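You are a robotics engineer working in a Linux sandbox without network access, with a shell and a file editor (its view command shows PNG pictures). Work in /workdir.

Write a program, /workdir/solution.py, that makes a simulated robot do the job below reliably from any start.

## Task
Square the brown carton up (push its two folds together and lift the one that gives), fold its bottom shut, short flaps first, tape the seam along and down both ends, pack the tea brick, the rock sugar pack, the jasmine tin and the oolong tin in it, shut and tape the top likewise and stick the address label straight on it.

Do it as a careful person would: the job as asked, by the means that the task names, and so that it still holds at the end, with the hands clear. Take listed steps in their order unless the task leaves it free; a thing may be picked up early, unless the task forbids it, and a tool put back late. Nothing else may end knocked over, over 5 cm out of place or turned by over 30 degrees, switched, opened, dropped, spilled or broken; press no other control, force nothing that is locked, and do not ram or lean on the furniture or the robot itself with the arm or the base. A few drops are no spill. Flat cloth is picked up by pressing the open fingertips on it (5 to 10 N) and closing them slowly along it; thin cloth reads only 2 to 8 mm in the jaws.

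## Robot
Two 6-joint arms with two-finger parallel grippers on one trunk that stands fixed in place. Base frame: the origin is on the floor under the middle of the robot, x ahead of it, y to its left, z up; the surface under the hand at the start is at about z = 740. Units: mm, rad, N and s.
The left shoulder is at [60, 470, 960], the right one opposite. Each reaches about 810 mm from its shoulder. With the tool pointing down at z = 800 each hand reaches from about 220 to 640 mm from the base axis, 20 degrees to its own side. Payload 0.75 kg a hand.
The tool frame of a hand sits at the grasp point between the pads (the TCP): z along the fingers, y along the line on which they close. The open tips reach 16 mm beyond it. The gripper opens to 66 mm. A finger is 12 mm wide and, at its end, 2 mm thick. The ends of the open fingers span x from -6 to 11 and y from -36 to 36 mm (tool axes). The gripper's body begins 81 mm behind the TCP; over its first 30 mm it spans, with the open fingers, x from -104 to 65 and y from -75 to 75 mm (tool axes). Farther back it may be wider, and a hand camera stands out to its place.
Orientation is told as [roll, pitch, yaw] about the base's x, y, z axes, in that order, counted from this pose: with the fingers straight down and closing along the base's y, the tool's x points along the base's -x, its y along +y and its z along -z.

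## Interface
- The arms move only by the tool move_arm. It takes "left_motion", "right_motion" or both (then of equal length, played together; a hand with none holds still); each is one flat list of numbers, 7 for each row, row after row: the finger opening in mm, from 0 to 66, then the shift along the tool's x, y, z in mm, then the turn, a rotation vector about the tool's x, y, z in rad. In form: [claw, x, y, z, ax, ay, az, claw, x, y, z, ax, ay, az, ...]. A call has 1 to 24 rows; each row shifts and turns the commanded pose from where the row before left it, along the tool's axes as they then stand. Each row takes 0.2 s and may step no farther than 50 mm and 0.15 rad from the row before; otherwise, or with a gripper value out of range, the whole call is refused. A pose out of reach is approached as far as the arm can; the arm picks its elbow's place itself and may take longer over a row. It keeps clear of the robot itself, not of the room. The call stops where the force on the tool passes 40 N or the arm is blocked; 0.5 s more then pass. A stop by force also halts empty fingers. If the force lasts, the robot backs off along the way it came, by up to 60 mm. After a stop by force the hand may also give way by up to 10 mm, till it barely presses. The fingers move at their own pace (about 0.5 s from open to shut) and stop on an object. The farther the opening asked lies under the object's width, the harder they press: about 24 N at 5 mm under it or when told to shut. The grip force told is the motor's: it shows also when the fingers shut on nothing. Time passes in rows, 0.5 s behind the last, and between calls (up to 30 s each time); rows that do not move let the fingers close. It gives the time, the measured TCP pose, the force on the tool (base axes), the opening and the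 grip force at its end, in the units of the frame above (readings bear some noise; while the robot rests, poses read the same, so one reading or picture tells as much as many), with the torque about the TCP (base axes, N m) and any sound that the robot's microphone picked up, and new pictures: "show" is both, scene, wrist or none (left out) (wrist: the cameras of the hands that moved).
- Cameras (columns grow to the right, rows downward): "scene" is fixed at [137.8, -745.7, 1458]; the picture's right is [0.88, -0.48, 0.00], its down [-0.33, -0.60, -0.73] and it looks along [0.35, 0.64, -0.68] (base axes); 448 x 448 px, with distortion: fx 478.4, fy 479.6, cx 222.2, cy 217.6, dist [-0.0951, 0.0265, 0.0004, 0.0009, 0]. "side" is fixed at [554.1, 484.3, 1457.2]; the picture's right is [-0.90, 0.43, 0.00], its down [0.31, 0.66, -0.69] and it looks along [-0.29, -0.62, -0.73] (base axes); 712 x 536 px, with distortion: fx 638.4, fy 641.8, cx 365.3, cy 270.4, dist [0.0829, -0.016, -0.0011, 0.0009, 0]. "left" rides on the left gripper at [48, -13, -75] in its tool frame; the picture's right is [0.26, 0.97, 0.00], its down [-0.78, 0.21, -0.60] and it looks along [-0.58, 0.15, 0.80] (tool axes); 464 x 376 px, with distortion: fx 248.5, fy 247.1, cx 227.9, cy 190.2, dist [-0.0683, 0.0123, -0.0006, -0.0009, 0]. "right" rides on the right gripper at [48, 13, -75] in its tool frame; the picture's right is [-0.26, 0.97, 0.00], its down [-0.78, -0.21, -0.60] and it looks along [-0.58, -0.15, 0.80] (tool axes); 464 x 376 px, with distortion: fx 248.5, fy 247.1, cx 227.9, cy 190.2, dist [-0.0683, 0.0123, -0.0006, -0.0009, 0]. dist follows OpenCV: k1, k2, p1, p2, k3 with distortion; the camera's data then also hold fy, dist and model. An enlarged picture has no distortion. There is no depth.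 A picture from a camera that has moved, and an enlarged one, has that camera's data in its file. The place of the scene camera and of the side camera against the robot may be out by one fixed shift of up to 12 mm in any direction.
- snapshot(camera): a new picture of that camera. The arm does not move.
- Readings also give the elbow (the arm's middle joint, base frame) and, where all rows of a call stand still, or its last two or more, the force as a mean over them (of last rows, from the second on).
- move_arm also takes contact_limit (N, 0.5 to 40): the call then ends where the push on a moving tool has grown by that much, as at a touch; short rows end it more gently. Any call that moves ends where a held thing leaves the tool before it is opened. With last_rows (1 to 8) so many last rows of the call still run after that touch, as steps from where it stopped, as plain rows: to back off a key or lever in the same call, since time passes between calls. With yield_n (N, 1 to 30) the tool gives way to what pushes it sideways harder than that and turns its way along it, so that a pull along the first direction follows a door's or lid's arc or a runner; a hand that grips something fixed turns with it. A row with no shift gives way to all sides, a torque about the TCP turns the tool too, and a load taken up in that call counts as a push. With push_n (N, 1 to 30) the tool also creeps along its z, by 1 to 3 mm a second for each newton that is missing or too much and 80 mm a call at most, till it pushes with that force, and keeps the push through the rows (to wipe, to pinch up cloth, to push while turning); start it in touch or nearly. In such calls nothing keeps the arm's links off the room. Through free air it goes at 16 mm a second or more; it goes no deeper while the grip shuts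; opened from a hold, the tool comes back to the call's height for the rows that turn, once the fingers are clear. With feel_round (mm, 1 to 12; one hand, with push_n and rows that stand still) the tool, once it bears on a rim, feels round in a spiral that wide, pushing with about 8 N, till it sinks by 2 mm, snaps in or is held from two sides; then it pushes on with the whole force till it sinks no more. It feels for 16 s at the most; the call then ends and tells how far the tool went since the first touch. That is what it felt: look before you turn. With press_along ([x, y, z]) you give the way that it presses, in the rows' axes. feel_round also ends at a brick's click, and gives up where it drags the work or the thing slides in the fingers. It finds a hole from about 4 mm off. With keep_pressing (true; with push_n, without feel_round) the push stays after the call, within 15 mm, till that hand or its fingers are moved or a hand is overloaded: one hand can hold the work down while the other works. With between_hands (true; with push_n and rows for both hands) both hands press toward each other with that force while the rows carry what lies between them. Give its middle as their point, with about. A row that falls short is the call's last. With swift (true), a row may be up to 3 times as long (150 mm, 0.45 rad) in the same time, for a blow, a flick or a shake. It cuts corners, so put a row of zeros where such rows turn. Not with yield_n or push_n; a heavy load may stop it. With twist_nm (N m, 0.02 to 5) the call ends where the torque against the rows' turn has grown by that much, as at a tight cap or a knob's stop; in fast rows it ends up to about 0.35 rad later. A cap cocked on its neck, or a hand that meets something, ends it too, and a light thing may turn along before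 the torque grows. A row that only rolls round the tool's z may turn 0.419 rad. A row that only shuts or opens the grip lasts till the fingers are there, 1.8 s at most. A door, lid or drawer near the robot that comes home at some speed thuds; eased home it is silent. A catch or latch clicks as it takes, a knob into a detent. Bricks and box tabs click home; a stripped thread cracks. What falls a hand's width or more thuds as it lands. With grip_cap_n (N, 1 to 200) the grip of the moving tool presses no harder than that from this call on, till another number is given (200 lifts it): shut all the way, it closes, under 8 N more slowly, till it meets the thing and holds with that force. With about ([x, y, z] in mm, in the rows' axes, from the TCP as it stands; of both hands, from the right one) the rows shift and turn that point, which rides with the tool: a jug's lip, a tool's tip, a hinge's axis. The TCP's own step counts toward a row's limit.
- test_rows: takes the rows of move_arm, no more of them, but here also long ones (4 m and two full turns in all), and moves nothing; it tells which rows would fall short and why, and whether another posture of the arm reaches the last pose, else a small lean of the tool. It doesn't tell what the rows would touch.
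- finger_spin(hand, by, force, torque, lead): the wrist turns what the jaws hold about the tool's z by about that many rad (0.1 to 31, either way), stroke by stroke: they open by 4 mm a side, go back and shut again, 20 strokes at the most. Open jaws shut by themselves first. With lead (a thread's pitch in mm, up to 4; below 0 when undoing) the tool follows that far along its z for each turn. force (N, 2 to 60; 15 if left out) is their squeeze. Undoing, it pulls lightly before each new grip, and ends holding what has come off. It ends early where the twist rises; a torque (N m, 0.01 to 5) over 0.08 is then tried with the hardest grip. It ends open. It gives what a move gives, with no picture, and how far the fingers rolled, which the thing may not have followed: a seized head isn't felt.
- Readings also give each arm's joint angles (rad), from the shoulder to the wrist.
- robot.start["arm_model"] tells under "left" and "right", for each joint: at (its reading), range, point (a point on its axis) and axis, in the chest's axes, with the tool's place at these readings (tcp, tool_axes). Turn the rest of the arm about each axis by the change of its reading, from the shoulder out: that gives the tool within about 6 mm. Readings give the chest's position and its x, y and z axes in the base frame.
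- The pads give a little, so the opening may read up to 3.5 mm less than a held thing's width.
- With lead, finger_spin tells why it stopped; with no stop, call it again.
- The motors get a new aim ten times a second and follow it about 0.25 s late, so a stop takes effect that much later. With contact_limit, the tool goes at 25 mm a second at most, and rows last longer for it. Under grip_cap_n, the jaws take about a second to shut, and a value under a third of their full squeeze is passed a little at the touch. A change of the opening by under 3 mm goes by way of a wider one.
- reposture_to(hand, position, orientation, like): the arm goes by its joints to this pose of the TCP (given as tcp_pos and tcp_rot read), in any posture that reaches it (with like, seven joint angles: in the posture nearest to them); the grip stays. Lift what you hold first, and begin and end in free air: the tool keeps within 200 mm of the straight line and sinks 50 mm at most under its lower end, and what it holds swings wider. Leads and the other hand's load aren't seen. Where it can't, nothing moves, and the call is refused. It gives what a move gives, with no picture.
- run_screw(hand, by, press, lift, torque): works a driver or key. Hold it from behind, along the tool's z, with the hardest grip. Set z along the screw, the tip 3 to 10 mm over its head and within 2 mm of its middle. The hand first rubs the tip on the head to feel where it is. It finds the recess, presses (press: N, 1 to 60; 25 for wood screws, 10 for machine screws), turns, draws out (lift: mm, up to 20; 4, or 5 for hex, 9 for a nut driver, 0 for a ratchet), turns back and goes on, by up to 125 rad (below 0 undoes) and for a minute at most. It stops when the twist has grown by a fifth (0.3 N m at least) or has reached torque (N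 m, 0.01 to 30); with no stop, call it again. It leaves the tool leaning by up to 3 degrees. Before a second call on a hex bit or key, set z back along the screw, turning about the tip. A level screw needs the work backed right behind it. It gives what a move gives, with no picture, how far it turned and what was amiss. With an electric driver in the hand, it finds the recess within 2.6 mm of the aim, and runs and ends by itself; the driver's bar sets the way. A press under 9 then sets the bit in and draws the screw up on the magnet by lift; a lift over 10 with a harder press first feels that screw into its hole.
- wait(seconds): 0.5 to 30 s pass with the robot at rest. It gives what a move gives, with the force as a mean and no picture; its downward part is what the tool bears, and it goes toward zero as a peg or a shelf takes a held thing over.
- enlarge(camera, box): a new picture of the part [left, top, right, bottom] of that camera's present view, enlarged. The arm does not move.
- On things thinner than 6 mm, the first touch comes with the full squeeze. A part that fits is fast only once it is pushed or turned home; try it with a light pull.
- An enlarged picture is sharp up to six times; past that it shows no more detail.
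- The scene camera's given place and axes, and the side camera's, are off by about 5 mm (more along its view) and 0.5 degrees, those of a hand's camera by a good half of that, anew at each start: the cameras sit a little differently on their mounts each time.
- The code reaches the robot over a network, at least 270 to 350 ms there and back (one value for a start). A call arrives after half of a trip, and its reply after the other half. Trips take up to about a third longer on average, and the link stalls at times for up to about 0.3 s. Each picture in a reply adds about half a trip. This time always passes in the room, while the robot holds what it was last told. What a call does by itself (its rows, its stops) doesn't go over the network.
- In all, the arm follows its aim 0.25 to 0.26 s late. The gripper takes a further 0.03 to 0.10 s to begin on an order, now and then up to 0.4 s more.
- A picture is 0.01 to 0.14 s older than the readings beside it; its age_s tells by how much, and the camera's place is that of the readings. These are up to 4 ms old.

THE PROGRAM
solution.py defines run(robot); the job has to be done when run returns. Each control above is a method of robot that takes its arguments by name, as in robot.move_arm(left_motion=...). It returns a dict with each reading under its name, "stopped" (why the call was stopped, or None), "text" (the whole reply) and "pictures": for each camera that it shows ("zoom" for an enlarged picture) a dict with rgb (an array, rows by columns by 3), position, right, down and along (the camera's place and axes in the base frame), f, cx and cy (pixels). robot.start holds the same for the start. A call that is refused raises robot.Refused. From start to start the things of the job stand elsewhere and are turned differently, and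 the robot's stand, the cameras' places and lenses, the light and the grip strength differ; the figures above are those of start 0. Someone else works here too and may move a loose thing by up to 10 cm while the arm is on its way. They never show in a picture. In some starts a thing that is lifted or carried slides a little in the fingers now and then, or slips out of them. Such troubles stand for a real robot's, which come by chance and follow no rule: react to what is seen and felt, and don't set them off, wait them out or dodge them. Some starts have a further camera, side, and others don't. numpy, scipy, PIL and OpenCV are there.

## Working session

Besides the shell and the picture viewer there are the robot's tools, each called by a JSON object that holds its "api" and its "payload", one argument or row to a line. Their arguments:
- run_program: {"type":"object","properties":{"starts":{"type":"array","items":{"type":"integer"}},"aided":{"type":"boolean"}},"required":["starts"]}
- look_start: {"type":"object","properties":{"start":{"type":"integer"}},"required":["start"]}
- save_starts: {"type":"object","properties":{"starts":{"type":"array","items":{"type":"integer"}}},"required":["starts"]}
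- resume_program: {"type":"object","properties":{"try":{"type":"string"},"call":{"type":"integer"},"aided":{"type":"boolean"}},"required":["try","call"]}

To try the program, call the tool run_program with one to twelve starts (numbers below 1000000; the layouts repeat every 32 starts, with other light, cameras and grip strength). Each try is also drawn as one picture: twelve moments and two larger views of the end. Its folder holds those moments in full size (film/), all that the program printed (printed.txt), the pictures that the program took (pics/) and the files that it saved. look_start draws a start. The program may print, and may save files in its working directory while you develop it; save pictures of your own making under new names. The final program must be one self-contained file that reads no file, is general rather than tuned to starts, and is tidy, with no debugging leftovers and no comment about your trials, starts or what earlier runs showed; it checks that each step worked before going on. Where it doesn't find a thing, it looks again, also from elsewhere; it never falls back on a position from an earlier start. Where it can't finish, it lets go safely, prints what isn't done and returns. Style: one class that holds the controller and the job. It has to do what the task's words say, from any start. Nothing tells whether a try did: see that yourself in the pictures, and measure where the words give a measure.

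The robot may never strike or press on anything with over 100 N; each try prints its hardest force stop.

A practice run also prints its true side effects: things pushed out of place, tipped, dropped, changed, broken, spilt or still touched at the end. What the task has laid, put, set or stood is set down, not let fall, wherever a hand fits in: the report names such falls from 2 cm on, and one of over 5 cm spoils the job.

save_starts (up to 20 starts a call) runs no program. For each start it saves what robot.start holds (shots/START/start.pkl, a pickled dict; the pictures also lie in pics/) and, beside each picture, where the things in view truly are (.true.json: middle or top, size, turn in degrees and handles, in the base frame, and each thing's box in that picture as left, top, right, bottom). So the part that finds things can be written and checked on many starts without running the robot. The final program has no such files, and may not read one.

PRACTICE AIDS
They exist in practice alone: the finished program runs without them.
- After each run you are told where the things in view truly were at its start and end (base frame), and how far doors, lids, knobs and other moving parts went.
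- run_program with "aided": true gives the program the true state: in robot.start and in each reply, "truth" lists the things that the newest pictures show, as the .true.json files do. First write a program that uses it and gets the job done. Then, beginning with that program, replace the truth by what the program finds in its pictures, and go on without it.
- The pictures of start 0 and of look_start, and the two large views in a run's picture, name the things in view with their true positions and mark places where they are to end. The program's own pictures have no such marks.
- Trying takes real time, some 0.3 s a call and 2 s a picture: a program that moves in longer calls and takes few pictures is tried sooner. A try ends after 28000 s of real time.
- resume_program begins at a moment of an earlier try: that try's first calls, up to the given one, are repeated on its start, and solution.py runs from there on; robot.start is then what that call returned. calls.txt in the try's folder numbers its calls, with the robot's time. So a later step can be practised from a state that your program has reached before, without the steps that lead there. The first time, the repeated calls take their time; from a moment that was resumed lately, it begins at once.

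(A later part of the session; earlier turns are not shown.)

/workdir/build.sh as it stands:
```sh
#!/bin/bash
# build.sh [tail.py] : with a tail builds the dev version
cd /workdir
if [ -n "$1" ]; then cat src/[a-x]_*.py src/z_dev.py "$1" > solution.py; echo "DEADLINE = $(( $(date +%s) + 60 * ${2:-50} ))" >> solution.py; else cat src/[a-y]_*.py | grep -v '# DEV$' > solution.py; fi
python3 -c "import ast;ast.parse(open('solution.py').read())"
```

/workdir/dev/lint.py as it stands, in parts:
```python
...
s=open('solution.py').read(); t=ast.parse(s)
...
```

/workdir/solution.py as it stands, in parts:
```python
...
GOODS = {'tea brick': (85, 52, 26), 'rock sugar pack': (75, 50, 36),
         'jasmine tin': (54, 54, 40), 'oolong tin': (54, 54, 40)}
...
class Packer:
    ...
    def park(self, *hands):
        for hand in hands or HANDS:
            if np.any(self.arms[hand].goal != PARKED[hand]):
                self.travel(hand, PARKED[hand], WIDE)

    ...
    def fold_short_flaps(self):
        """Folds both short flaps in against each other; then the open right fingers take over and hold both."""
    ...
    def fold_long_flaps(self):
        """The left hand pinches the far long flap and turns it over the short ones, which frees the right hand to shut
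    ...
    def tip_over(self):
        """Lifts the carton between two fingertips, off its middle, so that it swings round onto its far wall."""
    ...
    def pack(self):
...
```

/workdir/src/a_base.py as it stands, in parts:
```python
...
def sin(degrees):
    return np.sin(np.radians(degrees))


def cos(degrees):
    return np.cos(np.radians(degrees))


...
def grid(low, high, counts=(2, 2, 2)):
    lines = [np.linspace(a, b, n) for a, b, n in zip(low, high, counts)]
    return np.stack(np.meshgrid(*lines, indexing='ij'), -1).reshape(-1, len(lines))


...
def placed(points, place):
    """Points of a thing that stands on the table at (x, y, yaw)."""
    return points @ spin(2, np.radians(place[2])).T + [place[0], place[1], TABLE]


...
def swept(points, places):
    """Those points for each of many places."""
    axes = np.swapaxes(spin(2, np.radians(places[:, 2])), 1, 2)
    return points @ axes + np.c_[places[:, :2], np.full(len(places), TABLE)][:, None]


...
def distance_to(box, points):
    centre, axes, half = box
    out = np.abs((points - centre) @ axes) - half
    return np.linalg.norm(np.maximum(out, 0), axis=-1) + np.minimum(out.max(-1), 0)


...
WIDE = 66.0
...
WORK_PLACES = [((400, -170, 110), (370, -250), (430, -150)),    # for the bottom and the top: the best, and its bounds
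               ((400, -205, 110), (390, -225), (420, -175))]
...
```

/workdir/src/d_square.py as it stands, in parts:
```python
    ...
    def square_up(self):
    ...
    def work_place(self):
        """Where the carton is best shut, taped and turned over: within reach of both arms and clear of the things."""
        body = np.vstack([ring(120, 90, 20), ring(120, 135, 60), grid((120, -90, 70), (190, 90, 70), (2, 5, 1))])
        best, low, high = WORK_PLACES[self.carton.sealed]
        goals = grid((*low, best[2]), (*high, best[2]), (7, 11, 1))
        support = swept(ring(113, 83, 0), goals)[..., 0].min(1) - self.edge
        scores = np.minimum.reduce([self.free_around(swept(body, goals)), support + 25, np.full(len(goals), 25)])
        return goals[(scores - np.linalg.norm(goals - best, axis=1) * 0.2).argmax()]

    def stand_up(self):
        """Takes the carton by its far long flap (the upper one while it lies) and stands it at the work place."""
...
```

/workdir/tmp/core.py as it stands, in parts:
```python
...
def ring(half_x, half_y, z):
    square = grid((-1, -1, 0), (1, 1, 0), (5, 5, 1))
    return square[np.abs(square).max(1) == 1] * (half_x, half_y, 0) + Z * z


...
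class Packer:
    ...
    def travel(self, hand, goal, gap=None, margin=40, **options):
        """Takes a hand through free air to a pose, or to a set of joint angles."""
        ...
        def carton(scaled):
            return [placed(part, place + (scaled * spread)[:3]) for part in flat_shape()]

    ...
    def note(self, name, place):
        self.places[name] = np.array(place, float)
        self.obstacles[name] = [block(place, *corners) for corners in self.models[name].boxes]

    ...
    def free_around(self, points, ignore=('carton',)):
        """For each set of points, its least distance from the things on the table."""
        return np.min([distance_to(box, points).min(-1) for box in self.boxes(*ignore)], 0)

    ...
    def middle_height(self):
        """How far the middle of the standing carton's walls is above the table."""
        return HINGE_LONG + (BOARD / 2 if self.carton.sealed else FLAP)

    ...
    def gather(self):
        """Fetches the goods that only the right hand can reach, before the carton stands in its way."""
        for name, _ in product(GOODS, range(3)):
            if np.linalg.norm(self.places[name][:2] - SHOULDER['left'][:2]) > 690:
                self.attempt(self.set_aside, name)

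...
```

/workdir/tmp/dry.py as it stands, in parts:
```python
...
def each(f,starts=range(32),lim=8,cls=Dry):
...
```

View /workdir/tmp/o68.png

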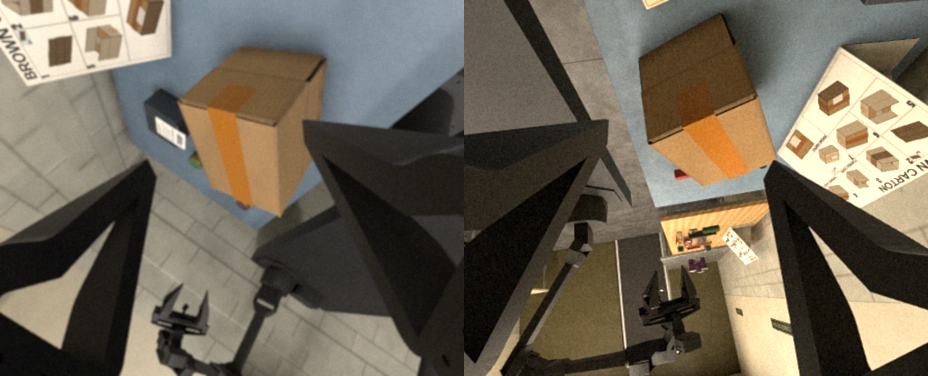

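```bash
cd /workdir && grep -n "def gather" -A48 src/*.py | cut -d- -f2- | cut -c1-170; grep -n "def middle_height" -A5 src/*.py; grep -n "HALF_WIDE.*=\|'oolong tin':\|'jasmine tin':\|'tea brick':\|'rock sugar pack':" src/a_base.py src/b_vision.py | head; cat runs/110_start87/printed.txt | tail -20; ls runs/110_start87
```

```text
src/h_pack.py:132:    def gather(self):
133-        """Fetches the goods that only the right hand can reach, before the carton stands in its way."""
134-        for name, _ in product(GOODS, range(3)):
135-            if np.linalg.norm(self.places[name][:2] - SHOULDER['left'][:2]) > 690:
136-                self.attempt(self.set_aside, name)
137-
138-    def bring_near(self, name):
139-        """A step toward a place where the right hand can take a thing in the way that fits into the carton."""
140-        spots = grid((260, -80, 0), (500, 100, 165), (13, 10, 1 if self.models[name].round else 12))
141-        spots = spots[self.is_free(name, spots)]
142-        room = self.grasp_room('right', name, spots, SLOTS[name][3]).max(1)
143-        if (room > 14).sum() > 2:
144-            return self.carry(name, spots[np.argsort(-room)[:min(25, (room > 14).sum())]])
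145-        others = [other for other in GOODS if other in self.obstacles and other != name]
146-        if not others:
147-            raise Trouble(f'there is no room to pass the {name} on')
148-        self.set_aside(min(others, key=lambda other: np.linalg.norm(self.places[other][:2] - (370, -20))))
149-
150-    def lower_in(self, name):
151-        """Sets what the right hand holds on the carton's floor; the hand passes between the flaps on a slant."""
152-        x, y, yaw, _ = SLOTS[name]
153-
154-        def above(up):
155-            point = np.array([x, y, 2 * BOARD + 1 + up]) - heading(yaw) * np.clip((up - 85) / 2, 0, 40)
156-            place = self.places['carton']
157-            return self.carrying('right', placed(point, place), turn(Z, place[2] + yaw))
158-
159-        self.travel('right', above(215), margin=30)
160-        self.see_carton(('left',))
161-        if self.astray(1.3):
162-            raise Trouble('the carton has been moved')
163-        way = [above(up) for up in (215, 165, 110, 85, 50)]
164-        for pose in way[1:]:
165-            self.go('right', pose, step=14)
166-            self.settle('right')
167-        self.lower('right', above(0))
168-        self.tr(); print(self.true_place(name), placed((x, y, 0), self.places['carton']))  # DEV
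169-        self.go('right', (*way[-1], Z * 0), *way[-2::-1], step=14)
170-
171-    def in_carton(self):
172-        """The goods of which a whole patch of colour shows in the carton, in one of two looks from above."""
173-        self.park('left')
174-        place, shown = self.places['carton'], set()
175-        points = placed(grid((-100, -70, 30), (100, 70, 30), (41, 29, 1)), place)
176-        viewpoints = self.viewpoints('right', placed(Z * 25, place), (320, 370, 420), (0, 8), margin=35)
177-        for joints in spread_out(viewpoints, 2):
178-            view = self.look_from('right', joints)
179-            for name in GOODS:
180-                patches = cv2.blur((view.masks[name] & view.masks['lit']).astype(np.float32), (15, 15))
src/e_shut.py:4:    def middle_height(self):
src/e_shut.py-5-        """How far the middle of the standing carton's walls is above the table."""
src/e_shut.py-6-        return HINGE_LONG + (BOARD / 2 if self.carton.sealed else FLAP)
src/e_shut.py-7-
src/e_shut.py-8-    def from_left(self):
src/e_shut.py-9-        """The left hand's axes at the carton's top, as flat as it can be while its wrist stays bent."""
src/b_vision.py:6:HALF_LONG, HALF_WIDE, FLAP, BOARD = 111.5, 81.5, 80.0, 3.0      # the carton: to the middle of its walls; its card
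src/b_vision.py:9:GOODS = {'tea brick': (85, 52, 26), 'rock sugar pack': (75, 50, 36),
src/b_vision.py:10:         'jasmine tin': (54, 54, 40), 'oolong tin': (54, 54, 40)}
src/b_vision.py:11:SLOTS = {'tea brick': (37, -25, -41, 27), 'rock sugar pack': (-41, 28, 139, 30),    # in the carton: x, y, yaw, and the
src/b_vision.py:12:         'jasmine tin': (-68, -35, -137, 38), 'oolong tin': (68, 35, 43, 38)}       # tilt at which the hand fits in
src/b_vision.py:222:                  'tea brick': (warm > 0.44) & (warm < 0.7) & (np.abs(green - 0.04) < 0.07) & (light > 0.95),
src/b_vision.py:223:                  'rock sugar pack': (warm > np.where(green < 0.02, 0.7, 1.15)) & (green > -0.12) & (light > 0.5),
src/b_vision.py:224:                  'jasmine tin': (green > 0.2) & (warm < 0.65) | (green > 0.09) & glare,
src/b_vision.py:225:                  'oolong tin': (green < -0.15) & (warm < 0.85) | (green < -0.065) & glare}
Once more, as the right hand is held up.
Once more, as the carton does not look as it should.
Once more, as the carton does not look as it should.
Giving up, as the carton does not look as it should. Not done: standing it bottom up, shutting the bottom, taping the bottom, tipping the carton over, standing it upright, packing the goods, shutting the top, taping the top, sticking the label on, clearing the hands away.
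calls.txt
film
film.png
pics
printed.txt
solution.py
```

```bash
cd /workdir && sed -n 60,131p src/h_pack.py; grep -n "HINGE_LONG" src/b_vision.py | head -2; grep -n "def note(" -A14 src/*.py | cut -d- -f3-; grep -n "def job" -A45 src/*.py | cut -d- -f3- | head -80
```

```text
    def set_down(self, hand, place):
        """Sets the goods that a hand holds on the table."""
        name, pose = self.arms[hand].load.name, self.carrying(hand, placed(np.zeros(3), place), turn(Z, place[2]))
        self.travel(hand, shifted(pose, Z * 65), margin=30)
        self.settle(hand, within=3)
        self.lower(hand, pose)
        self.arms[hand].gap = WIDE
        self.go(hand, (*backed(pose, 20), Z * 0), backed(pose, 70), step=20)
        self.note(name, place)

    def free_hands(self):
        """Puts back whatever a hand still holds."""
        for hand, arm in self.arms.items():
            if arm.load.name == 'tape gun':
                self.lay_gun_down()
            elif arm.load.name:
                self.set_down(hand, self.places[arm.load.name])

    def slide_goods(self, name):
        """Slides a thing that no hand can take, under two fingertips, to where one can."""
        model, place = self.models[name], self.places[name]
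        goals = places_near(place, 80, 0 if model.round else 50, (9, 9, 1 if model.round else 7))
        goals = goals[np.linalg.norm((goals - place)[:, :2], axis=1) > 1]
        goals = goals[np.all([self.is_free(name, place + (goals - place) * t) for t in (0.4, 0.7, 1)], 0)]
        rooms = [self.grasp_room(hand, name, goals, tilt).max(1) for hand, tilt in product(HANDS, (12, 30))]
        merit = np.minimum(np.max(rooms, 0), 22) - np.linalg.norm(goals - place, axis=1) * 0.05

        def plan(hand, goal, swing, tilt):
            ahead = bearing(np.r_[place[:2], 0] - SHOULDER[hand]) + swing
            way = [by_tip(placed(Z * model.height, place + change), lean(ahead + change[2], tilt), TIP_EDGE)
                   for change in np.linspace(0, goal - place, 4)]
            return [shifted(way[0], Z * 35), *way, shifted(way[-1], Z * 35)]

        options = list(product(HANDS, goals[np.argsort(-merit)[:25]], (0, 20, -20, 40, -40), (30, 42, 54)))
        rooms = [self.room(hand, [plan(*option) for option in options if option[0] == hand], gap=26,
                           ignore=(name, OTHER[hand])) for hand in HANDS]
        best = (np.minimum(rooms, 14) - np.linspace(0, 8, len(options) // 2)).argmax()
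        if np.ravel(rooms)[best] < 0:
            raise Trouble(f'there is no room to take the {name}')
        hand, way = options[best][0], plan(*options[best])
        print('   slide', name, np.ravel(rooms)[best], options[best])  # DEV
        self.park(OTHER[hand])
        self.travel(hand, way[0], 26, margin=30)
        self.settle(hand)
        self.go(hand, (*way[1], -Z * 5), (*way[2], unit(way[2][0] - way[1][0]) * 2 - Z * 5), *way[3:5], step=9)
        self.go(hand, (*way[5], Z * 0), step=15)
        self.note(name, options[best][1])

    def carry(self, name, goals):
        """Moves one of the goods to the first of the goals that leaves room, or at least to where it can be taken."""
        plans = []
        for hand, tilt, roll in product(HANDS, (20, 32, 8, 44), (0, 180)):
            taking = min(self.grasp_room(hand, name, [self.places[name]], tilt, roll).max(), 16) - len(plans) * 0.5
            if taking > max([4] + [plan[0] for plan in plans]):
                room = np.minimum(self.grasp_room(hand, name, goals, tilt, roll), taking)
                k, way = np.unravel_index(room.argmax(), room.shape)
                plans.append((room.max(), hand, tilt, roll, alike(self.models[name], goals[k])[way]))
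        room, hand, tilt, roll, goal = max(plans, key=lambda plan: plan[0], default=[0] * 5)
        if room < 4:
            return self.slide_goods(name)
        print('   carry', name, room, hand, tilt, roll, goal)  # DEV
        self.pick(hand, name, tilt, roll)
        self.set_down(hand, goal)

    def set_aside(self, name):
        """Moves one of the goods to the left, as far as a hand can take it."""
        self.free_hands()
        self.see(name)
        spots = grid((300, -60, -90), (540, 270, 60), (9, 12, 1 if self.models[name].round else 6))
        reach = np.linalg.norm(spots[:, :2] - SHOULDER['left'][:2], axis=1)
        self.carry(name, spots[reach.argsort()][(self.is_free(name, spots) & (reach < 660))[reach.argsort()]])

8:HINGE_SHORT, HINGE_LONG = 47.0, 50.5                            # from the middle of the walls to the flaps' hinges
23:    for x, z, half, hinge, slope in ((-80, 1.5, 110, HINGE_LONG, 0), (110, 4.75, 80, HINGE_SHORT, -2),
src/c_control.py:477:    def note(self, name, place):
        self.places[name] = np.array(place, float)
        self.obstacles[name] = [block(place, *corners) for corners in self.models[name].boxes]

    def note_seen(self, name, place):
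        """A thing belongs where it is first seen, or where someone else has put it since."""
        if name not in self.homes or name not in self.fallen and apart(place, self.places[name], 30, 180):
            self.homes[name] = place
        self.note(name, place)

    def spots(self, name, model, low, high, pitch=16):
        """Places between two corners of the table where a thing may stand, clear of the other things."""
        points = grid((*low, TABLE + 10), (*high, TABLE + 10), (*((np.array(high) - low) // pitch + 1).astype(int), 1))
        for box in self.boxes(name):
            points = points[distance_to(box, points) > 8]

src/z_dev.py:18:    def note(s, r):
        s.new = {t['name']: t for t in r.get('truth', [])} or s.new
        for k, t in s.new.items():
            o = s.T.get(k)
            if o and 'centre' in t and 'centre' in o and k in WATCH:
                d = np.array(t['centre']) - o['centre']
                if np.linalg.norm(d[:2]) > 25 and abs(d[2]) < 4 and t['centre'][2] < 850 and CUR and not any(a.load.name for a in CUR[0].arms.values()):
                    print('   JUMP', s.calls, k, d, round(t['yaw'] - o['yaw']))
        s.T.update(s.new)

    def __getattr__(s, k):
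        def f(**a):
            s.calls += 1
            if time.time() > DEADLINE: raise SystemError('out of real time')
            r = getattr(s.robot, k)(**a)
src/z_dev.py:166:def job(robot, resume=None, stop=99):
    j = begin(robot, resume); CUR.append(j)
    first = int(resume[2]) + 1 if resume else 0
    for k, (name, step) in enumerate(j.steps()):
        if k < first: continue
        if k > stop: break
        print(f'==== {k} {name}')
        try:
            step()
        except Trouble as t:
            print(f'!! step {k} {name}: {t}', [f.name for f in traceback.extract_tb(t.__traceback__)][2:])
            j.save('fail'); j.snap(*j.cameras)
            return j
        j.save(str(k))
    builtins.print('done', j.robot.calls, 'calls, cpu %.0f' % time.process_time())
    return j

Dev.shots = lambda s: None
```

```bash
cd /workdir && cat > tmp/w3.py <<'E'
from dry import *
class D(Dry):
    def opening(s,h): return s.models[s.cur].width-1 if getattr(s,'cur',0) else 3
    def pick(s,h,name,*a): s.cur=name; super().pick(h,name,*a); s.held={name}
    def look_from(s,h,g): s.travel(h,g,WIDE)
    def attempt(s,step,*a,tries=1): return step(*a)
def wp(self,extra):
    body = np.vstack([ring(120, 90, 20), ring(120, 135, 60), grid((120, -90, 70), (190, 90, 70), (2, 5, 1))]+extra)
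    best, low, high = WORK_PLACES[self.carton.sealed]
    goals = grid((*low, best[2]), (*high, best[2]), (7, 11, 1))
    support = swept(ring(113, 83, 0), goals)[..., 0].min(1) - self.edge
    scores = np.minimum.reduce([self.free_around(swept(body, goals)), support + 25, np.full(len(goals), 25)])
    g=goals[(scores - np.linalg.norm(goals - best, axis=1) * 0.2).argmax()]
    # clearance of the foot's far edge on the planned way up
    start=np.array([390.,-250,110]); far=self.middle_height(); pts=[]
    for t in np.linspace(.6,1,17):
        tilt=90*(1-t); p=start+(g-start)*t
        pts.append(placed(np.array([[x,-(far*sin(tilt)+83*cos(tilt)),163*sin(tilt)] for x in np.linspace(-113,113,21)]),p))
    pts=np.vstack(pts)
    near={k:min(distance_to(b,pts).min() for b in v) for k,v in self.obstacles.items() if k!='carton'}
    k=min(near,key=near.get)
    return '%s %s %.0f'%(g[:2].astype(int),k[:6],near[k])
def f(j):
    j.gather(); j.cur=0; j.held=set(); j.worst={}
    out=[]
    for tin in (None,(481,-26,10)) if j.n==23 else (None,):
      if tin: j.note('oolong tin',tin)
      for sealed in (0,1):
        j.carton.sealed=bool(sealed)
        a,b=wp(j,[]),wp(j,[ring(120,120,25)])
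        out.append(a+(' -> '+b if a!=b else ''))
    return ' || '.join(out)
class E(D):
    def __init__(s,n): s.n=n; super().__init__(n)
each(f,cls=E,lim=-99)
E
python3 tmp/w3.py; grep -n "def distance_to" -A8 src/a_base.py; grep -n "def tip_over" -A32 src/*.py | cut -d- -f3-
```

```text
0 [ 380 -180] board 26 -> [ 380 -190] board 26 || [ 390 -205] board 52 | 
1 [ 400 -170] jasmin 87 || [ 400 -205] jasmin 107 | 
2 [ 410 -170] tea br 67 || [ 410 -205] tea br 102 | 
3 [ 410 -170] tea br 71 || [ 410 -205] tape g 73 | 
4 [ 400 -170] tea br 65 || [ 400 -205] tea br 96 | 
5 [ 400 -170] tea br 108 || [ 400 -205] tape g 129 | 
6 [ 400 -170] jasmin 66 || [ 400 -205] jasmin 100 | 
7 [ 400 -170] tea br 40 -> [ 400 -180] tea br 49 || [ 400 -205] tea br 79 | 
8 [ 400 -180] oolong 43 -> [ 390 -180] oolong 46 || [ 400 -205] oolong 75 | 
9 [ 400 -170] jasmin 51 || [ 400 -205] jasmin 78 | 
10 [ 400 -170] tea br 92 || [ 400 -205] tea br 127 | 
11 [ 400 -170] board 64 || [ 400 -205] board 106 | 
12 [ 400 -170] board 60 || [ 400 -205] board 96 | 
13 [ 400 -170] board 112 || [ 400 -205] tape g 121 | 
14 [ 420 -210] tea br 29 -> [ 410 -220] tea br 31 || [ 410 -220] tea br 31 | 
15 [ 400 -170] jasmin 115 || [ 400 -205] jasmin 135 | 
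16 [ 400 -170] jasmin 72 || [ 400 -205] jasmin 102 | 
17 [ 410 -170] tea br 83 || [ 410 -205] jasmin 111 | 
18 [ 400 -170] jasmin 111 || [ 405 -205] tape g 144 | 
19 [ 400 -170] rock s 139 || [ 400 -205] tape g 117 | 
20 [ 400 -190] tea br 37 || [ 400 -205] tea br 52 | 
21 [ 400 -170] tea br 118 || [ 405 -205] tape g 123 | 
22 [ 400 -170] oolong 61 || [ 400 -205] oolong 102 | 
23 [ 380 -170] oolong 34 -> [ 380 -180] oolong 37 || [ 400 -205] oolong 59 || [ 390 -170] oolong -2 -> [ 420 -230] oolong 35 || [ 405 -225] oolong 34 -> [ 420 -225] oolong 33 | 
24 [ 400 -170] jasmin 63 || [ 400 -205] jasmin 96 | 
25 [ 410 -170] tea br 87 || [ 410 -205] tea br 120 | 
26 [ 410 -210] tea br 49 || [ 405 -215] tea br 49 | 
27 [ 400 -170] oolong 61 || [ 400 -205] oolong 96 | 
28 [ 400 -170] tea br 69 || [ 400 -205] tea br 106 | 
29 [ 400 -170] tea br 20 -> [ 380 -190] tea br 40 || [ 400 -205] tea br 50 -> [ 390 -205] tea br 57 | 
30 [ 400 -170] tape g 119 || [ 400 -205] tape g 91 | 
31 [ 400 -170] tape g 87 || [ 400 -205] tape g 52 | 
140:def distance_to(box, points):
141-    centre, axes, half = box
142-    out = np.abs((points - centre) @ axes) - half
143-    return np.linalg.norm(np.maximum(out, 0), axis=-1) + np.minimum(out.max(-1), 0)
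144-
145-
146-def hidden(boxes, eyes, points):
147-    """Whether one of the boxes stands between each eye and each point."""
148-    behind = np.zeros(np.broadcast(eyes, points).shape[:-1], bool)
src/g_turn.py:51:    def tip_over(self):
        """Lifts the carton between two fingertips, off its middle, so that it swings round onto its far wall."""
        self.line_up(2)
        place, near, below = self.places['carton'], 56.0, 25.0
        start, rest = self.middle_height() - below, HALF_WIDE + near
        stops = [(45, near, start, 0), (2, near, start, 0), (2, near, start, 8), (2, near, 200, 8), (2, 45, 168, 8),
                 (2, below, rest, 8), (2, below, rest, 0), (45, below, rest, 0)]
        with self.keeping_out((-92, -170, 0), (92, 190, 340)):
            ways = self.end_ways([(place, *stop) for stop in stops])
        self.follow(ways)
        self.note_carton(place, lying=True, sealed=True, flaps=[0] * 4)
        try:
            self.attempt(self.see_carton, tries=2)
        except Trouble:
            self.note_carton(place, lying=False, sealed=False, flaps=SHUT)
            raise
```

```bash
cd /workdir && python3 - <<'E'
p='src/d_square.py'; s=open(p).read()
old="        body = np.vstack([ring(120, 90, 20), ring(120, 135, 60), grid((120, -90, 70), (190, 90, 70), (2, 5, 1))])\n"
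new=("        foot = [ring(120, half, z) for half, z in ((90, 20), (120, 25), (135, 60))]    # it swings out while tilted\n"
     "        body = np.vstack([*foot, grid((120, -90, 70), (190, 90, 70), (2, 5, 1))])\n")
assert old in s; open(p,'w').write(s.replace(old,new))
E
./build.sh; diff solution.py tmp/final_109.py; python3 dev/lint.py | grep -v "undefined top"; awk 'length>120' solution.py
cat > tmp/w4.py <<'E'
from dry import *
class D(Dry):
    def __init__(s,n): s.n=n; super().__init__(n%32)
    def opening(s,h): return s.models[s.cur].width-1 if getattr(s,'cur',0) else 3
    def pick(s,h,name,*a): s.cur=name; super().pick(h,name,*a); s.held={name}
    def in_carton(s): return set(GOODS)
    def look_from(s,h,g): s.travel(h,g,WIDE)
    def attempt(s,step,*a,tries=1): return step(*a)
def f(j):
    j.gather(); j.cur=0; j.held=set()
    if j.n>32: j.note('oolong tin',(481,-26,10))
    j.square_up(); j.worst={}; j.stand_up(); a=j.homes['carton'].copy(); j.fold_short_flaps(); j.fold_long_flaps()
    j.park(); j.tip_over(); j.stand_up(); b=j.homes['carton'].copy(); j.pack(); j.cur=0; j.held=set(); j.fold_short_flaps(); j.fold_long_flaps()
    return '%s %s'%(a,b)
each(f,starts=(0,7,8,14,23,29,55,26,5),cls=D,lim=3)
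E
time python3 tmp/w4.py
```

```text
1439,1440c1439
<         foot = [ring(120, half, z) for half, z in ((90, 20), (120, 25), (135, 60))]    # it swings out while tilted
<         body = np.vstack([*foot, grid((120, -90, 70), (190, 90, 70), (2, 5, 1))])
---
>         body = np.vstack([ring(120, 90, 20), ring(120, 135, 60), grid((120, -90, 70), (190, 90, 70), (2, 5, 1))])
unused __init__
unknown attrs set() never read set()
0 [ 380. -190.  110.] [ 390. -205.  110.] | pick l tea brick -8; pick l rock sugar pack -18; pick r jasmine tin -18; pick r oolong tin -18
7 [ 400. -180.  110.] [ 400. -205.  110.] | pick l tea brick -8; pick l rock sugar pack -18; pick l jasmine tin -18; pick r oolong tin -18
8 [ 390. -180.  110.] [ 400. -205.  110.] | pick l tea brick -8; pick l rock sugar pack -18; pick l oolong tin -18; pick r jasmine tin -18
14 [ 410. -220.  110.] [ 410. -220.  110.] | travel/stand_up r base -16; fold_long_flaps r base 2; travel/fold_long_flaps r base -1; pick l tea brick -10; pick l rock sugar pack -18; pick r jasmine tin -18; pick r oolong tin -18
23 [ 380. -180.  110.] [ 400. -205.  110.] | pick l tea brick -8; pick l rock sugar pack -18; pick l oolong tin -19; pick r jasmine tin -18
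29 [ 380. -190.  110.] [ 390. -205.  110.] | travel/fold_long_flaps r base -8; slide_goods l tea brick -0; pick l oolong tin -18; pick l tea brick -7; pick r rock sugar pack -16; pick r jasmine tin -18; slide_goods r rock sugar pack -0
55 [ 420. -230.  110.] [ 420. -225.  110.] | fold_long_flaps r base -2; travel/fold_long_flaps r base -5; pick r tea brick -9; pick r jasmine tin -18; pick l rock sugar pack -18; pick l oolong tin -18
26 [ 410. -210.  110.] [ 405. -215.  110.] | slide_goods l tea brick -0; pick r tea brick -9; pick r rock sugar pack -16; pick r jasmine tin -18; pick r oolong tin -18
5 [ 400. -170.  110.] [ 400. -205.  110.] | pick l tea brick -8; pick l rock sugar pack -18; pick l oolong tin -18; pick r jasmine tin -18
real	0m54.104s
user	1m43.380s
sys	0m1.878s
```

{"api": "run_program", "payload": {
  "starts": [87,119,96,103,104,110,125,98,100,101,105,122]
}}

```text
start 87: the program ran to its end; ended at 1520 s after 705 calls; force stops 0; side effects: none; picture: runs/111_start87/film.png
truly, at the start (base frame, mm): brown carton middle [420.0, -190.0, 742.0], turned -90.0 degrees; tea brick middle [431.0, 46.0, 753.0], turned -104.0 degrees; brown carton inside top [375.0, -190.0, 823.0], turned -90.0 degrees; rock sugar pack middle [350.0, 126.0, 758.0], turned -78.0 degrees; jasmine tin middle [329.0, -5.0, 760.0], turned 87.0 degrees; oolong tin middle [605.0, -52.0, 760.0], turned -176.0 degrees; address label middle [583.0, 60.0, 815.0], turned -90.0 degrees; brown carton back wall middle [420.0, -350.0, 751.0], turned to 178.0 degrees (shut 90.0, open 0.0); brown carton right wall middle [420.0, -380.0, 745.0], turned to 2.0 degrees (shut 90.0, open 0.0); brown carton back top flap middle [511.0, -350.0, 751.0], turned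 to 0.0 degrees (shut 90.0, open 0.0); brown carton back bottom flap middle [329.0, -350.0, 751.0], turned to 0.0 degrees (shut 90.0, open 0.0); brown carton right top flap middle [507.0, -380.0, 745.0], turned to -0.0 degrees (shut 90.0, open 0.0); brown carton right bottom flap middle [333.0, -380.0, 745.0], turned to -0.0 degrees (shut 90.0, open 0.0); brown carton left wall middle [420.0, -160.0, 748.0], turned to 2.0 degrees (shut 90.0, open 0.0); brown carton front top flap middle [511.0, -190.0, 742.0], turned to 0.0 degrees (shut 90.0, open 0.0); brown carton front bottom flap middle [329.0, -190.0, 742.0], turned to 0.0 degrees (shut 90.0, open 0.0)
truly, at the end (base frame, mm): brown carton middle [466.0, -193.0, 792.0], turned -69.0 degrees; address label middle [424.0, -211.0, 845.0], turned -159.0 degrees; brown carton back top flap middle [351.0, -236.0, 843.0], turned to 89.8 degrees (shut 90.0, open 0.0); brown carton right top flap middle [414.0, -288.0, 839.0], turned to 90.0 degrees (shut 90.0, open 0.0); brown carton back wall middle [312.0, -250.0, 792.0], turned to 90.1 degrees (shut 90.0, open 0.0); brown carton right wall middle [428.0, -326.0, 792.0], turned to 89.9 degrees (shut 90.0, open 0.0); brown carton front top flap middle [428.0, -207.0, 843.0], turned to 90.3 degrees (shut 90.0, open 0.0); brown carton left top flap middle [364.0, -155.0, 839.0], turned to 90.0 degrees (shut 90.0, open 0.0); brown carton left wall middle [350.0, -117.0, 792.0], turned to 89.9 degrees (shut 90.0, open 0.0); red tape gun middle [448.0, -598.0, 769.0], turned 8.0 degrees; label feeder middle [616.0, 60.0, 777.0], turned -90.0 degrees
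truly, parts that move: brown carton back wall turns from 90 (shut) to 0 (open) degrees: 178 at the start, 45 to 178 on the way, 90.1 at the end; brown carton right wall turns from 90 (shut) to 0 (open) degrees: 2 at the start, 2 to 135 on the way, 89.9 at the end; brown carton back top flap turns from 90 (shut) to 0 (open) degrees: 0 at the start, -0.2 to 90.3 on the way, 89.8 at the end; brown carton back bottom flap turns from 90 (shut) to 0 (open) degrees: 0 at the start, -2.5 to 90.3 on the way, 90 at the end; brown carton right top flap turns from 90 (shut) to 0 (open) degrees: -0 at the start, -0 to 101.9 on the way, 90 at the end; brown carton right bottom flap turns from 90 (shut) to 0 (open) degrees: -0 at the start, -0 to 102.8 on the way, 89.7 at the end; brown carton left wall turns from 90 (shut) to 0 (open) degrees: 2 at the start, 2 to 135 on the way, 89.9 at the end; brown carton front top flap turns from 90 (shut) to 0 (open) degrees: 0 at the start, -2.8 to 90.3 on the way, 90.3 at the end
The carton is packed, taped and labelled.

start 119: the program ran to its end; ended at 1430 s after 699 calls; force stops 0; side effects: none; picture: runs/111_start119/film.png
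truly, at the start (base frame, mm): brown carton middle [420.0, -190.0, 742.0], turned -90.0 degrees; tea brick middle [431.0, 46.0, 753.0], turned -104.0 degrees; brown carton inside top [375.0, -190.0, 823.0], turned -90.0 degrees; rock sugar pack middle [350.0, 126.0, 758.0], turned -78.0 degrees; jasmine tin middle [329.0, -5.0, 760.0], turned 87.0 degrees; oolong tin middle [605.0, -52.0, 760.0], turned -176.0 degrees; address label middle [583.0, 60.0, 815.0], turned -90.0 degrees; brown carton left bottom flap middle [333.0, -160.0, 748.0], turned to 0.0 degrees (shut 90.0, open 0.0); brown carton left wall middle [420.0, -160.0, 748.0], turned to 2.0 degrees (shut 90.0, open 0.0); brown carton front bottom flap middle [329.0, -190.0, 742.0], turned to 0.0 degrees (shut 90.0, open 0.0); brown carton left top flap middle [507.0, -160.0, 748.0], turned to 0.0 degrees (shut 90.0, open 0.0); brown carton back bottom flap middle [329.0, -350.0, 751.0], turned to 0.0 degrees (shut 90.0, open 0.0); brown carton back wall middle [420.0, -350.0, 751.0], turned to 178.0 degrees (shut 90.0, open 0.0); brown carton front top flap middle [511.0, -190.0, 742.0], turned to 0.0 degrees (shut 90.0, open 0.0); brown carton right bottom flap middle [333.0, -380.0, 745.0], turned to -0.0 degrees (shut 90.0, open 0.0); brown carton right wall middle [420.0, -380.0, 745.0], turned to 2.0 degrees (shut 90.0, open 0.0)
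truly, at the end (base frame, mm): brown carton middle [478.0, -200.0, 792.0], turned -70.0 degrees; address label middle [438.0, -218.0, 845.0], turned -160.0 degrees; brown carton back top flap middle [362.0, -241.0, 843.0], turned to 89.9 degrees (shut 90.0, open 0.0); brown carton right top flap middle [424.0, -294.0, 839.0], turned to 89.9 degrees (shut 90.0, open 0.0); brown carton back wall middle [324.0, -255.0, 792.0], turned to 90.2 degrees (shut 90.0, open 0.0); brown carton right wall middle [438.0, -333.0, 792.0], turned to 89.8 degrees (shut 90.0, open 0.0); brown carton front top flap middle [439.0, -213.0, 843.0], turned to 90.2 degrees (shut 90.0, open 0.0); brown carton left top flap middle [377.0, -160.0, 839.0], turned to 89.9 degrees (shut 90.0, open 0.0); red tape gun middle [442.0, -595.0, 769.0], turned 9.0 degrees; brown carton left wall middle [363.0, -122.0, 792.0], turned to 89.8 degrees (shut 90.0, open 0.0); label feeder middle [616.0, 60.0, 777.0], turned -90.0 degrees
truly, parts that move: brown carton left bottom flap turns from 90 (shut) to 0 (open) degrees: 0 at the start, 0 to 115 on the way, 89.7 at the end; brown carton left wall turns from 90 (shut) to 0 (open) degrees: 2 at the start, 2 to 135 on the way, 89.8 at the end; brown carton front bottom flap turns from 90 (shut) to 0 (open) degrees: 0 at the start, -1 to 90.3 on the way, 90 at the end; brown carton left top flap turns from 90 (shut) to 0 (open) degrees: 0 at the start, 0 to 115.3 on the way, 89.9 at the end; brown carton back bottom flap turns from 90 (shut) to 0 (open) degrees: 0 at the start, -2.4 to 90.3 on the way, 90 at the end; brown carton back wall turns from 90 (shut) to 0 (open) degrees: 178 at the start, 45 to 178 on the way, 90.2 at the end; brown carton front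 top flap turns from 90 (shut) to 0 (open) degrees: 0 at the start, -2.1 to 90.3 on the way, 90.2 at the end; brown carton right bottom flap turns from 90 (shut) to 0 (open) degrees: -0 at the start, -0 to 104.9 on the way, 89.7 at the end
The carton is packed, taped and labelled.

start 96: the program ran to its end; ended at 1437 s after 682 calls; force stops 0; side effects: none; picture: runs/111_start96/film.png
truly, at the start (base frame, mm): brown carton middle [422.0, -176.0, 742.0], turned -91.0 degrees; tea brick middle [397.0, 25.0, 753.0], turned 63.0 degrees; brown carton inside top [377.0, -176.0, 823.0], turned -91.0 degrees; rock sugar pack middle [461.0, 146.0, 758.0], turned 86.0 degrees; jasmine tin middle [231.0, 30.0, 760.0], turned -58.0 degrees; oolong tin middle [325.0, 137.0, 760.0], turned 112.0 degrees; address label middle [556.0, 89.0, 815.0], turned -112.0 degrees; brown carton left bottom flap middle [335.0, -145.0, 748.0], turned to 0.0 degrees (shut 90.0, open 0.0); brown carton front bottom flap middle [330.0, -175.0, 742.0], turned to 0.0 degrees (shut 90.0, open 0.0); brown carton left wall middle [422.0, -146.0, 748.0], turned to 2.0 degrees (shut 90.0, open 0.0); label feeder middle [587.0, 77.0, 777.0], turned -112.0 degrees; brown carton back bottom flap middle [328.0, -335.0, 751.0], turned to 0.0 degrees (shut 90.0, open 0.0); brown carton left top flap middle [509.0, -147.0, 748.0], turned to 0.0 degrees (shut 90.0, open 0.0); brown carton back wall middle [420.0, -336.0, 751.0], turned to 178.0 degrees (shut 90.0, open 0.0); brown carton front top flap middle [513.0, -177.0, 742.0], turned to 0.0 degrees (shut 90.0, open 0.0); brown carton right bottom flap middle [332.0, -365.0, 745.0], turned to -0.0 degrees (shut 90.0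, open 0.0)
truly, at the end (base frame, mm): brown carton middle [463.0, -177.0, 792.0], turned -69.0 degrees; address label middle [421.0, -194.0, 845.0], turned -159.0 degrees; brown carton back top flap middle [347.0, -221.0, 843.0], turned to 89.9 degrees (shut 90.0, open 0.0); brown carton right top flap middle [411.0, -273.0, 839.0], turned to 89.9 degrees (shut 90.0, open 0.0); brown carton back wall middle [309.0, -235.0, 792.0], turned to 90.1 degrees (shut 90.0, open 0.0); brown carton right wall middle [425.0, -311.0, 792.0], turned to 89.9 degrees (shut 90.0, open 0.0); brown carton front top flap middle [424.0, -192.0, 843.0], turned to 90.2 degrees (shut 90.0, open 0.0); brown carton left top flap middle [361.0, -140.0, 839.0], turned to 89.9 degrees (shut 90.0, open 0.0); brown carton left wall middle [346.0, -101.0, 792.0], turned to 89.9 degrees (shut 90.0, open 0.0); red tape gun middle [419.0, -637.0, 769.0], turned 16.0 degrees; label feeder middle [587.0, 77.0, 777.0], turned -112.0 degrees
truly, parts that move: brown carton left bottom flap turns from 90 (shut) to 0 (open) degrees: 0 at the start, 0 to 115.9 on the way, 89.7 at the end; brown carton front bottom flap turns from 90 (shut) to 0 (open) degrees: 0 at the start, -3.4 to 90.3 on the way, 90 at the end; brown carton left wall turns from 90 (shut) to 0 (open) degrees: 2 at the start, 2 to 135 on the way, 89.9 at the end; brown carton back bottom flap turns from 90 (shut) to 0 (open) degrees: 0 at the start, -3.7 to 90.3 on the way, 90 at the end; brown carton left top flap turns from 90 (shut) to 0 (open) degrees: 0 at the start, 0 to 116 on the way, 89.9 at the end; brown carton back wall turns from 90 (shut) to 0 (open) degrees: 178 at the start, 45 to 178 on the way, 90.1 at the end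; brown carton front top flap turns from 90 (shut) to 0 (open) degrees: 0 at the start, -2.1 to 90.3 on the way, 90.2 at the end; brown carton right bottom flap turns from 90 (shut) to 0 (open) degrees: -0 at the start, -0 to 106.5 on the way, 89.7 at the end
The carton is packed, taped and labelled.

start 103: the program ran to its end; ended at 1590 s after 783 calls; force stops 0; side effects: none; picture: runs/111_start103/film.png
truly, at the start (base frame, mm): brown carton middle [420.0, -190.0, 742.0], turned -90.0 degrees; tea brick middle [449.0, 41.0, 753.0], turned 155.0 degrees; brown carton inside top [375.0, -190.0, 823.0], turned -90.0 degrees; rock sugar pack middle [527.0, 179.0, 758.0], turned -177.0 degrees; jasmine tin middle [410.0, 151.0, 760.0], turned 84.0 degrees; oolong tin middle [618.0, -65.0, 760.0], turned -180.0 degrees; address label middle [583.0, 60.0, 815.0], turned -90.0 degrees; brown carton back top flap middle [511.0, -350.0, 751.0], turned to 0.0 degrees (shut 90.0, open 0.0); brown carton back wall middle [420.0, -350.0, 751.0], turned to 178.0 degrees (shut 90.0, open 0.0); brown carton right top flap middle [507.0, -380.0, 745.0], turned to -0.0 degrees (shut 90.0, open 0.0); brown carton right wall middle [420.0, -380.0, 745.0], turned to 2.0 degrees (shut 90.0, open 0.0); brown carton back bottom flap middle [329.0, -350.0, 751.0], turned to 0.0 degrees (shut 90.0, open 0.0); brown carton front top flap middle [511.0, -190.0, 742.0], turned to 0.0 degrees (shut 90.0, open 0.0); brown carton right bottom flap middle [333.0, -380.0, 745.0], turned to -0.0 degrees (shut 90.0, open 0.0); brown carton left top flap middle [507.0, -160.0, 748.0], turned to 0.0 degrees (shut 90.0, open 0.0); brown carton left wall middle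 [420.0, -160.0, 748.0], turned to 2.0 degrees (shut 90.0, open 0.0)
truly, at the end (base frame, mm): brown carton middle [470.0, -182.0, 792.0], turned -70.0 degrees; address label middle [432.0, -200.0, 845.0], turned -160.0 degrees; brown carton back top flap middle [354.0, -224.0, 843.0], turned to 89.8 degrees (shut 90.0, open 0.0); brown carton right top flap middle [417.0, -277.0, 839.0], turned to 89.9 degrees (shut 90.0, open 0.0); brown carton back wall middle [316.0, -238.0, 792.0], turned to 90.1 degrees (shut 90.0, open 0.0); brown carton right wall middle [431.0, -315.0, 792.0], turned to 89.9 degrees (shut 90.0, open 0.0); brown carton front top flap middle [432.0, -196.0, 843.0], turned to 90.2 degrees (shut 90.0, open 0.0); brown carton left top flap middle [369.0, -143.0, 839.0], turned to 89.9 degrees (shut 90.0, open 0.0); brown carton left wall middle [355.0, -105.0, 792.0], turned to 89.9 degrees (shut 90.0, open 0.0); red tape gun middle [448.0, -596.0, 769.0], turned 8.0 degrees
truly, parts that move: brown carton back top flap turns from 90 (shut) to 0 (open) degrees: 0 at the start, -0.7 to 90.3 on the way, 89.8 at the end; brown carton back wall turns from 90 (shut) to 0 (open) degrees: 178 at the start, 45 to 178 on the way, 90.1 at the end; brown carton right top flap turns from 90 (shut) to 0 (open) degrees: -0 at the start, -0 to 103.3 on the way, 89.9 at the end; brown carton right wall turns from 90 (shut) to 0 (open) degrees: 2 at the start, 2 to 135 on the way, 89.9 at the end; brown carton back bottom flap turns from 90 (shut) to 0 (open) degrees: 0 at the start, -2 to 90.3 on the way, 90 at the end; brown carton front top flap turns from 90 (shut) to 0 (open) degrees: 0 at the start, -2.1 to 90.3 on the way, 90.2 at the end; brown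 carton right bottom flap turns from 90 (shut) to 0 (open) degrees: -0 at the start, -0 to 104.6 on the way, 89.7 at the end; brown carton left top flap turns from 90 (shut) to 0 (open) degrees: 0 at the start, 0 to 122.2 on the way, 89.9 at the end
Once more, as the arm stopped: stopped in row 1 (right hand): the held thing left the tool; the commanded pose is now the measured one.
Once more, as the arm stopped: stopped in row 4 (left hand): the held thing left the tool; the commanded pose is now the measured one.
Once more, as the arm stopped: stopped in row 4 (left hand): the held thing left the tool; the commanded pose is now the measured one.
The carton is packed, taped and labelled.

start 104: the program ran to its end; ended at 1524 s after 713 calls; force stops 0; side effects: none; picture: runs/111_start104/film.png
truly, at the start (base frame, mm): tea brick middle [362.0, 228.0, 753.0], turned 17.0 degrees; brown carton inside top [436.0, -131.0, 823.0], turned -102.0 degrees; rock sugar pack middle [472.0, 184.0, 758.0], turned 38.0 degrees; jasmine tin middle [307.0, 49.0, 760.0], turned -29.0 degrees; oolong tin middle [494.0, 30.0, 760.0], turned -158.0 degrees; address label middle [609.0, 78.0, 815.0], turned -72.0 degrees; brown carton front bottom flap middle [391.0, -121.0, 742.0], turned to 0.0 degrees (shut 90.0, open 0.0); brown carton left bottom flap middle [401.0, -93.0, 748.0], turned to 0.0 degrees (shut 90.0, open 0.0); brown carton back bottom flap middle [357.0, -278.0, 751.0], turned to 0.0 degrees (shut 90.0, open 0.0); brown carton right bottom flap middle [354.0, -308.0, 745.0], turned to -0.0 degrees (shut 90.0, open 0.0); brown carton left wall middle [486.0, -112.0, 748.0], turned to 2.0 degrees (shut 90.0, open 0.0); brown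 carton back wall middle [446.0, -297.0, 751.0], turned to 178.0 degrees (shut 90.0, open 0.0); brown carton right wall middle [439.0, -327.0, 745.0], turned to 2.0 degrees (shut 90.0, open 0.0); brown carton left top flap middle [572.0, -130.0, 748.0], turned to 0.0 degrees (shut 90.0, open 0.0); brown carton front top flap middle [569.0, -160.0, 742.0], turned to 0.0 degrees (shut 90.0, open 0.0); brown carton back top flap middle [535.0, -317.0, 751.0], turned to 0.0 degrees (shut 90.0, open 0.0)
truly, at the end (base frame, mm): brown carton middle [470.0, -172.0, 792.0], turned -70.0 degrees; address label middle [428.0, -184.0, 845.0], turned -159.0 degrees; brown carton back top flap middle [354.0, -214.0, 843.0], turned to 90.0 degrees (shut 90.0, open 0.0); brown carton right top flap middle [417.0, -267.0, 839.0], turned to 90.0 degrees (shut 90.0, open 0.0); brown carton back wall middle [316.0, -228.0, 792.0], turned to 90.1 degrees (shut 90.0, open 0.0); brown carton right wall middle [431.0, -305.0, 792.0], turned to 89.9 degrees (shut 90.0, open 0.0); brown carton front top flap middle [431.0, -186.0, 843.0], turned to 90.2 degrees (shut 90.0, open 0.0); brown carton left top flap middle [368.0, -133.0, 839.0], turned to 90.0 degrees (shut 90.0, open 0.0); brown carton left wall middle [354.0, -95.0, 792.0], turned to 89.9 degrees (shut 90.0, open 0.0); red tape gun middle [450.0, -564.0, 769.0], turned 21.0 degrees
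truly, parts that move: brown carton front bottom flap turns from 90 (shut) to 0 (open) degrees: 0 at the start, 0 to 90.3 on the way, 90 at the end; brown carton left bottom flap turns from 90 (shut) to 0 (open) degrees: 0 at the start, 0 to 113.7 on the way, 89.7 at the end; brown carton back bottom flap turns from 90 (shut) to 0 (open) degrees: 0 at the start, -2.9 to 90.3 on the way, 90 at the end; brown carton right bottom flap turns from 90 (shut) to 0 (open) degrees: -0 at the start, -0 to 102.1 on the way, 89.7 at the end; brown carton left wall turns from 90 (shut) to 0 (open) degrees: 2 at the start, 2 to 135 on the way, 89.9 at the end; brown carton back wall turns from 90 (shut) to 0 (open) degrees: 178 at the start, 45 to 178 on the way, 90.1 at the end; brown carton right wall turns from 90 (shut) to 0 (open) degrees: 2 at the start, 2 to 135 on the way, 89.9 at the end; brown carton left top flap turns from 90 (shut) to 0 (open) degrees: 0 at the start, 0 to 119.4 on the way, 90 at the end
Once more, as the rock sugar pack has been moved.
The carton is packed, taped and labelled.

start 110: the program ran to its end; ended at 1859 s after 901 calls; force stops 0; side effects: none; picture: runs/111_start110/film.png
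truly, at the start (base frame, mm): brown carton middle [420.0, -190.0, 742.0], turned -90.0 degrees; tea brick middle [423.0, -9.0, 753.0], turned -104.0 degrees; brown carton inside top [375.0, -190.0, 823.0], turned -90.0 degrees; rock sugar pack middle [457.0, 124.0, 758.0], turned -18.0 degrees; jasmine tin middle [320.0, 5.0, 760.0], turned -80.0 degrees; oolong tin middle [329.0, 166.0, 760.0], turned -129.0 degrees; address label middle [583.0, 60.0, 815.0], turned -90.0 degrees; brown carton left bottom flap middle [333.0, -160.0, 748.0], turned to 0.0 degrees (shut 90.0, open 0.0); brown carton front bottom flap middle [329.0, -190.0, 742.0], turned to 0.0 degrees (shut 90.0, open 0.0); brown carton left wall middle [420.0, -160.0, 748.0], turned to 2.0 degrees (shut 90.0, open 0.0); label feeder middle [616.0, 60.0, 777.0], turned -90.0 degrees; brown carton left top flap middle [507.0, -160.0, 748.0], turned to 0.0 degrees (shut 90.0, open 0.0); brown carton back bottom flap middle [329.0, -350.0, 751.0], turned to 0.0 degrees (shut 90.0, open 0.0); brown carton front top flap middle [511.0, -190.0, 742.0], turned to 0.0 degrees (shut 90.0, open 0.0); brown carton back wall middle [420.0, -350.0, 751.0], turned to 178.0 degrees (shut 90.0, open 0.0); brown carton right bottom flap middle [333.0, -380.0, 745.0], turned to -0.0 degrees (shut 90.0, open 0.0)
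truly, at the end (base frame, mm): brown carton middle [485.0, -201.0, 792.0], turned -70.0 degrees; address label middle [583.0, 60.0, 815.0], turned -90.0 degrees; brown carton back top flap middle [370.0, -244.0, 843.0], turned to 90.1 degrees (shut 90.0, open 0.0); brown carton right top flap middle [434.0, -296.0, 839.0], turned to 90.0 degrees (shut 90.0, open 0.0); brown carton back wall middle [332.0, -258.0, 792.0], turned to 90.0 degrees (shut 90.0, open 0.0); brown carton right wall middle [448.0, -335.0, 792.0], turned to 90.0 degrees (shut 90.0, open 0.0); brown carton front top flap middle [447.0, -216.0, 843.0], turned to 90.3 degrees (shut 90.0, open 0.0); brown carton left top flap middle [384.0, -163.0, 839.0], turned to 90.0 degrees (shut 90.0, open 0.0); brown carton left wall middle [370.0, -125.0, 792.0], turned to 90.0 degrees (shut 90.0, open 0.0); red tape gun middle [456.0, -598.0, 769.0], turned 8.0 degrees; label feeder middle [616.0, 60.0, 777.0], turned -90.0 degrees
truly, parts that move: brown carton left bottom flap turns from 90 (shut) to 0 (open) degrees: 0 at the start, 0 to 116.7 on the way, 89.7 at the end; brown carton front bottom flap turns from 90 (shut) to 0 (open) degrees: 0 at the start, -1.3 to 90.3 on the way, 90 at the end; brown carton left wall turns from 90 (shut) to 0 (open) degrees: 2 at the start, 2 to 135 on the way, 90 at the end; brown carton left top flap turns from 90 (shut) to 0 (open) degrees: 0 at the start, 0 to 118.1 on the way, 90 at the end; brown carton back bottom flap turns from 90 (shut) to 0 (open) degrees: 0 at the start, -2.1 to 90.3 on the way, 90 at the end; brown carton front top flap turns from 90 (shut) to 0 (open) degrees: 0 at the start, -2.1 to 90.3 on the way, 90.3 at the end; brown carton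 back wall turns from 90 (shut) to 0 (open) degrees: 178 at the start, 45 to 178 on the way, 90 at the end; brown carton right bottom flap turns from 90 (shut) to 0 (open) degrees: -0 at the start, -0 to 108.2 on the way, 89.7 at the end
Once more, as the tape does not take on the wall.
Once more, as the oolong tin has been moved.
Once more, as the oolong tin has been moved.
Giving up, as the tape does not hold everywhere. Not done: taping the top, sticking the label on, clearing the hands away.

start 125: the program ran to its end; ended at 1597 s after 774 calls; force stops 0; side effects: none; picture: runs/111_start125/film.png
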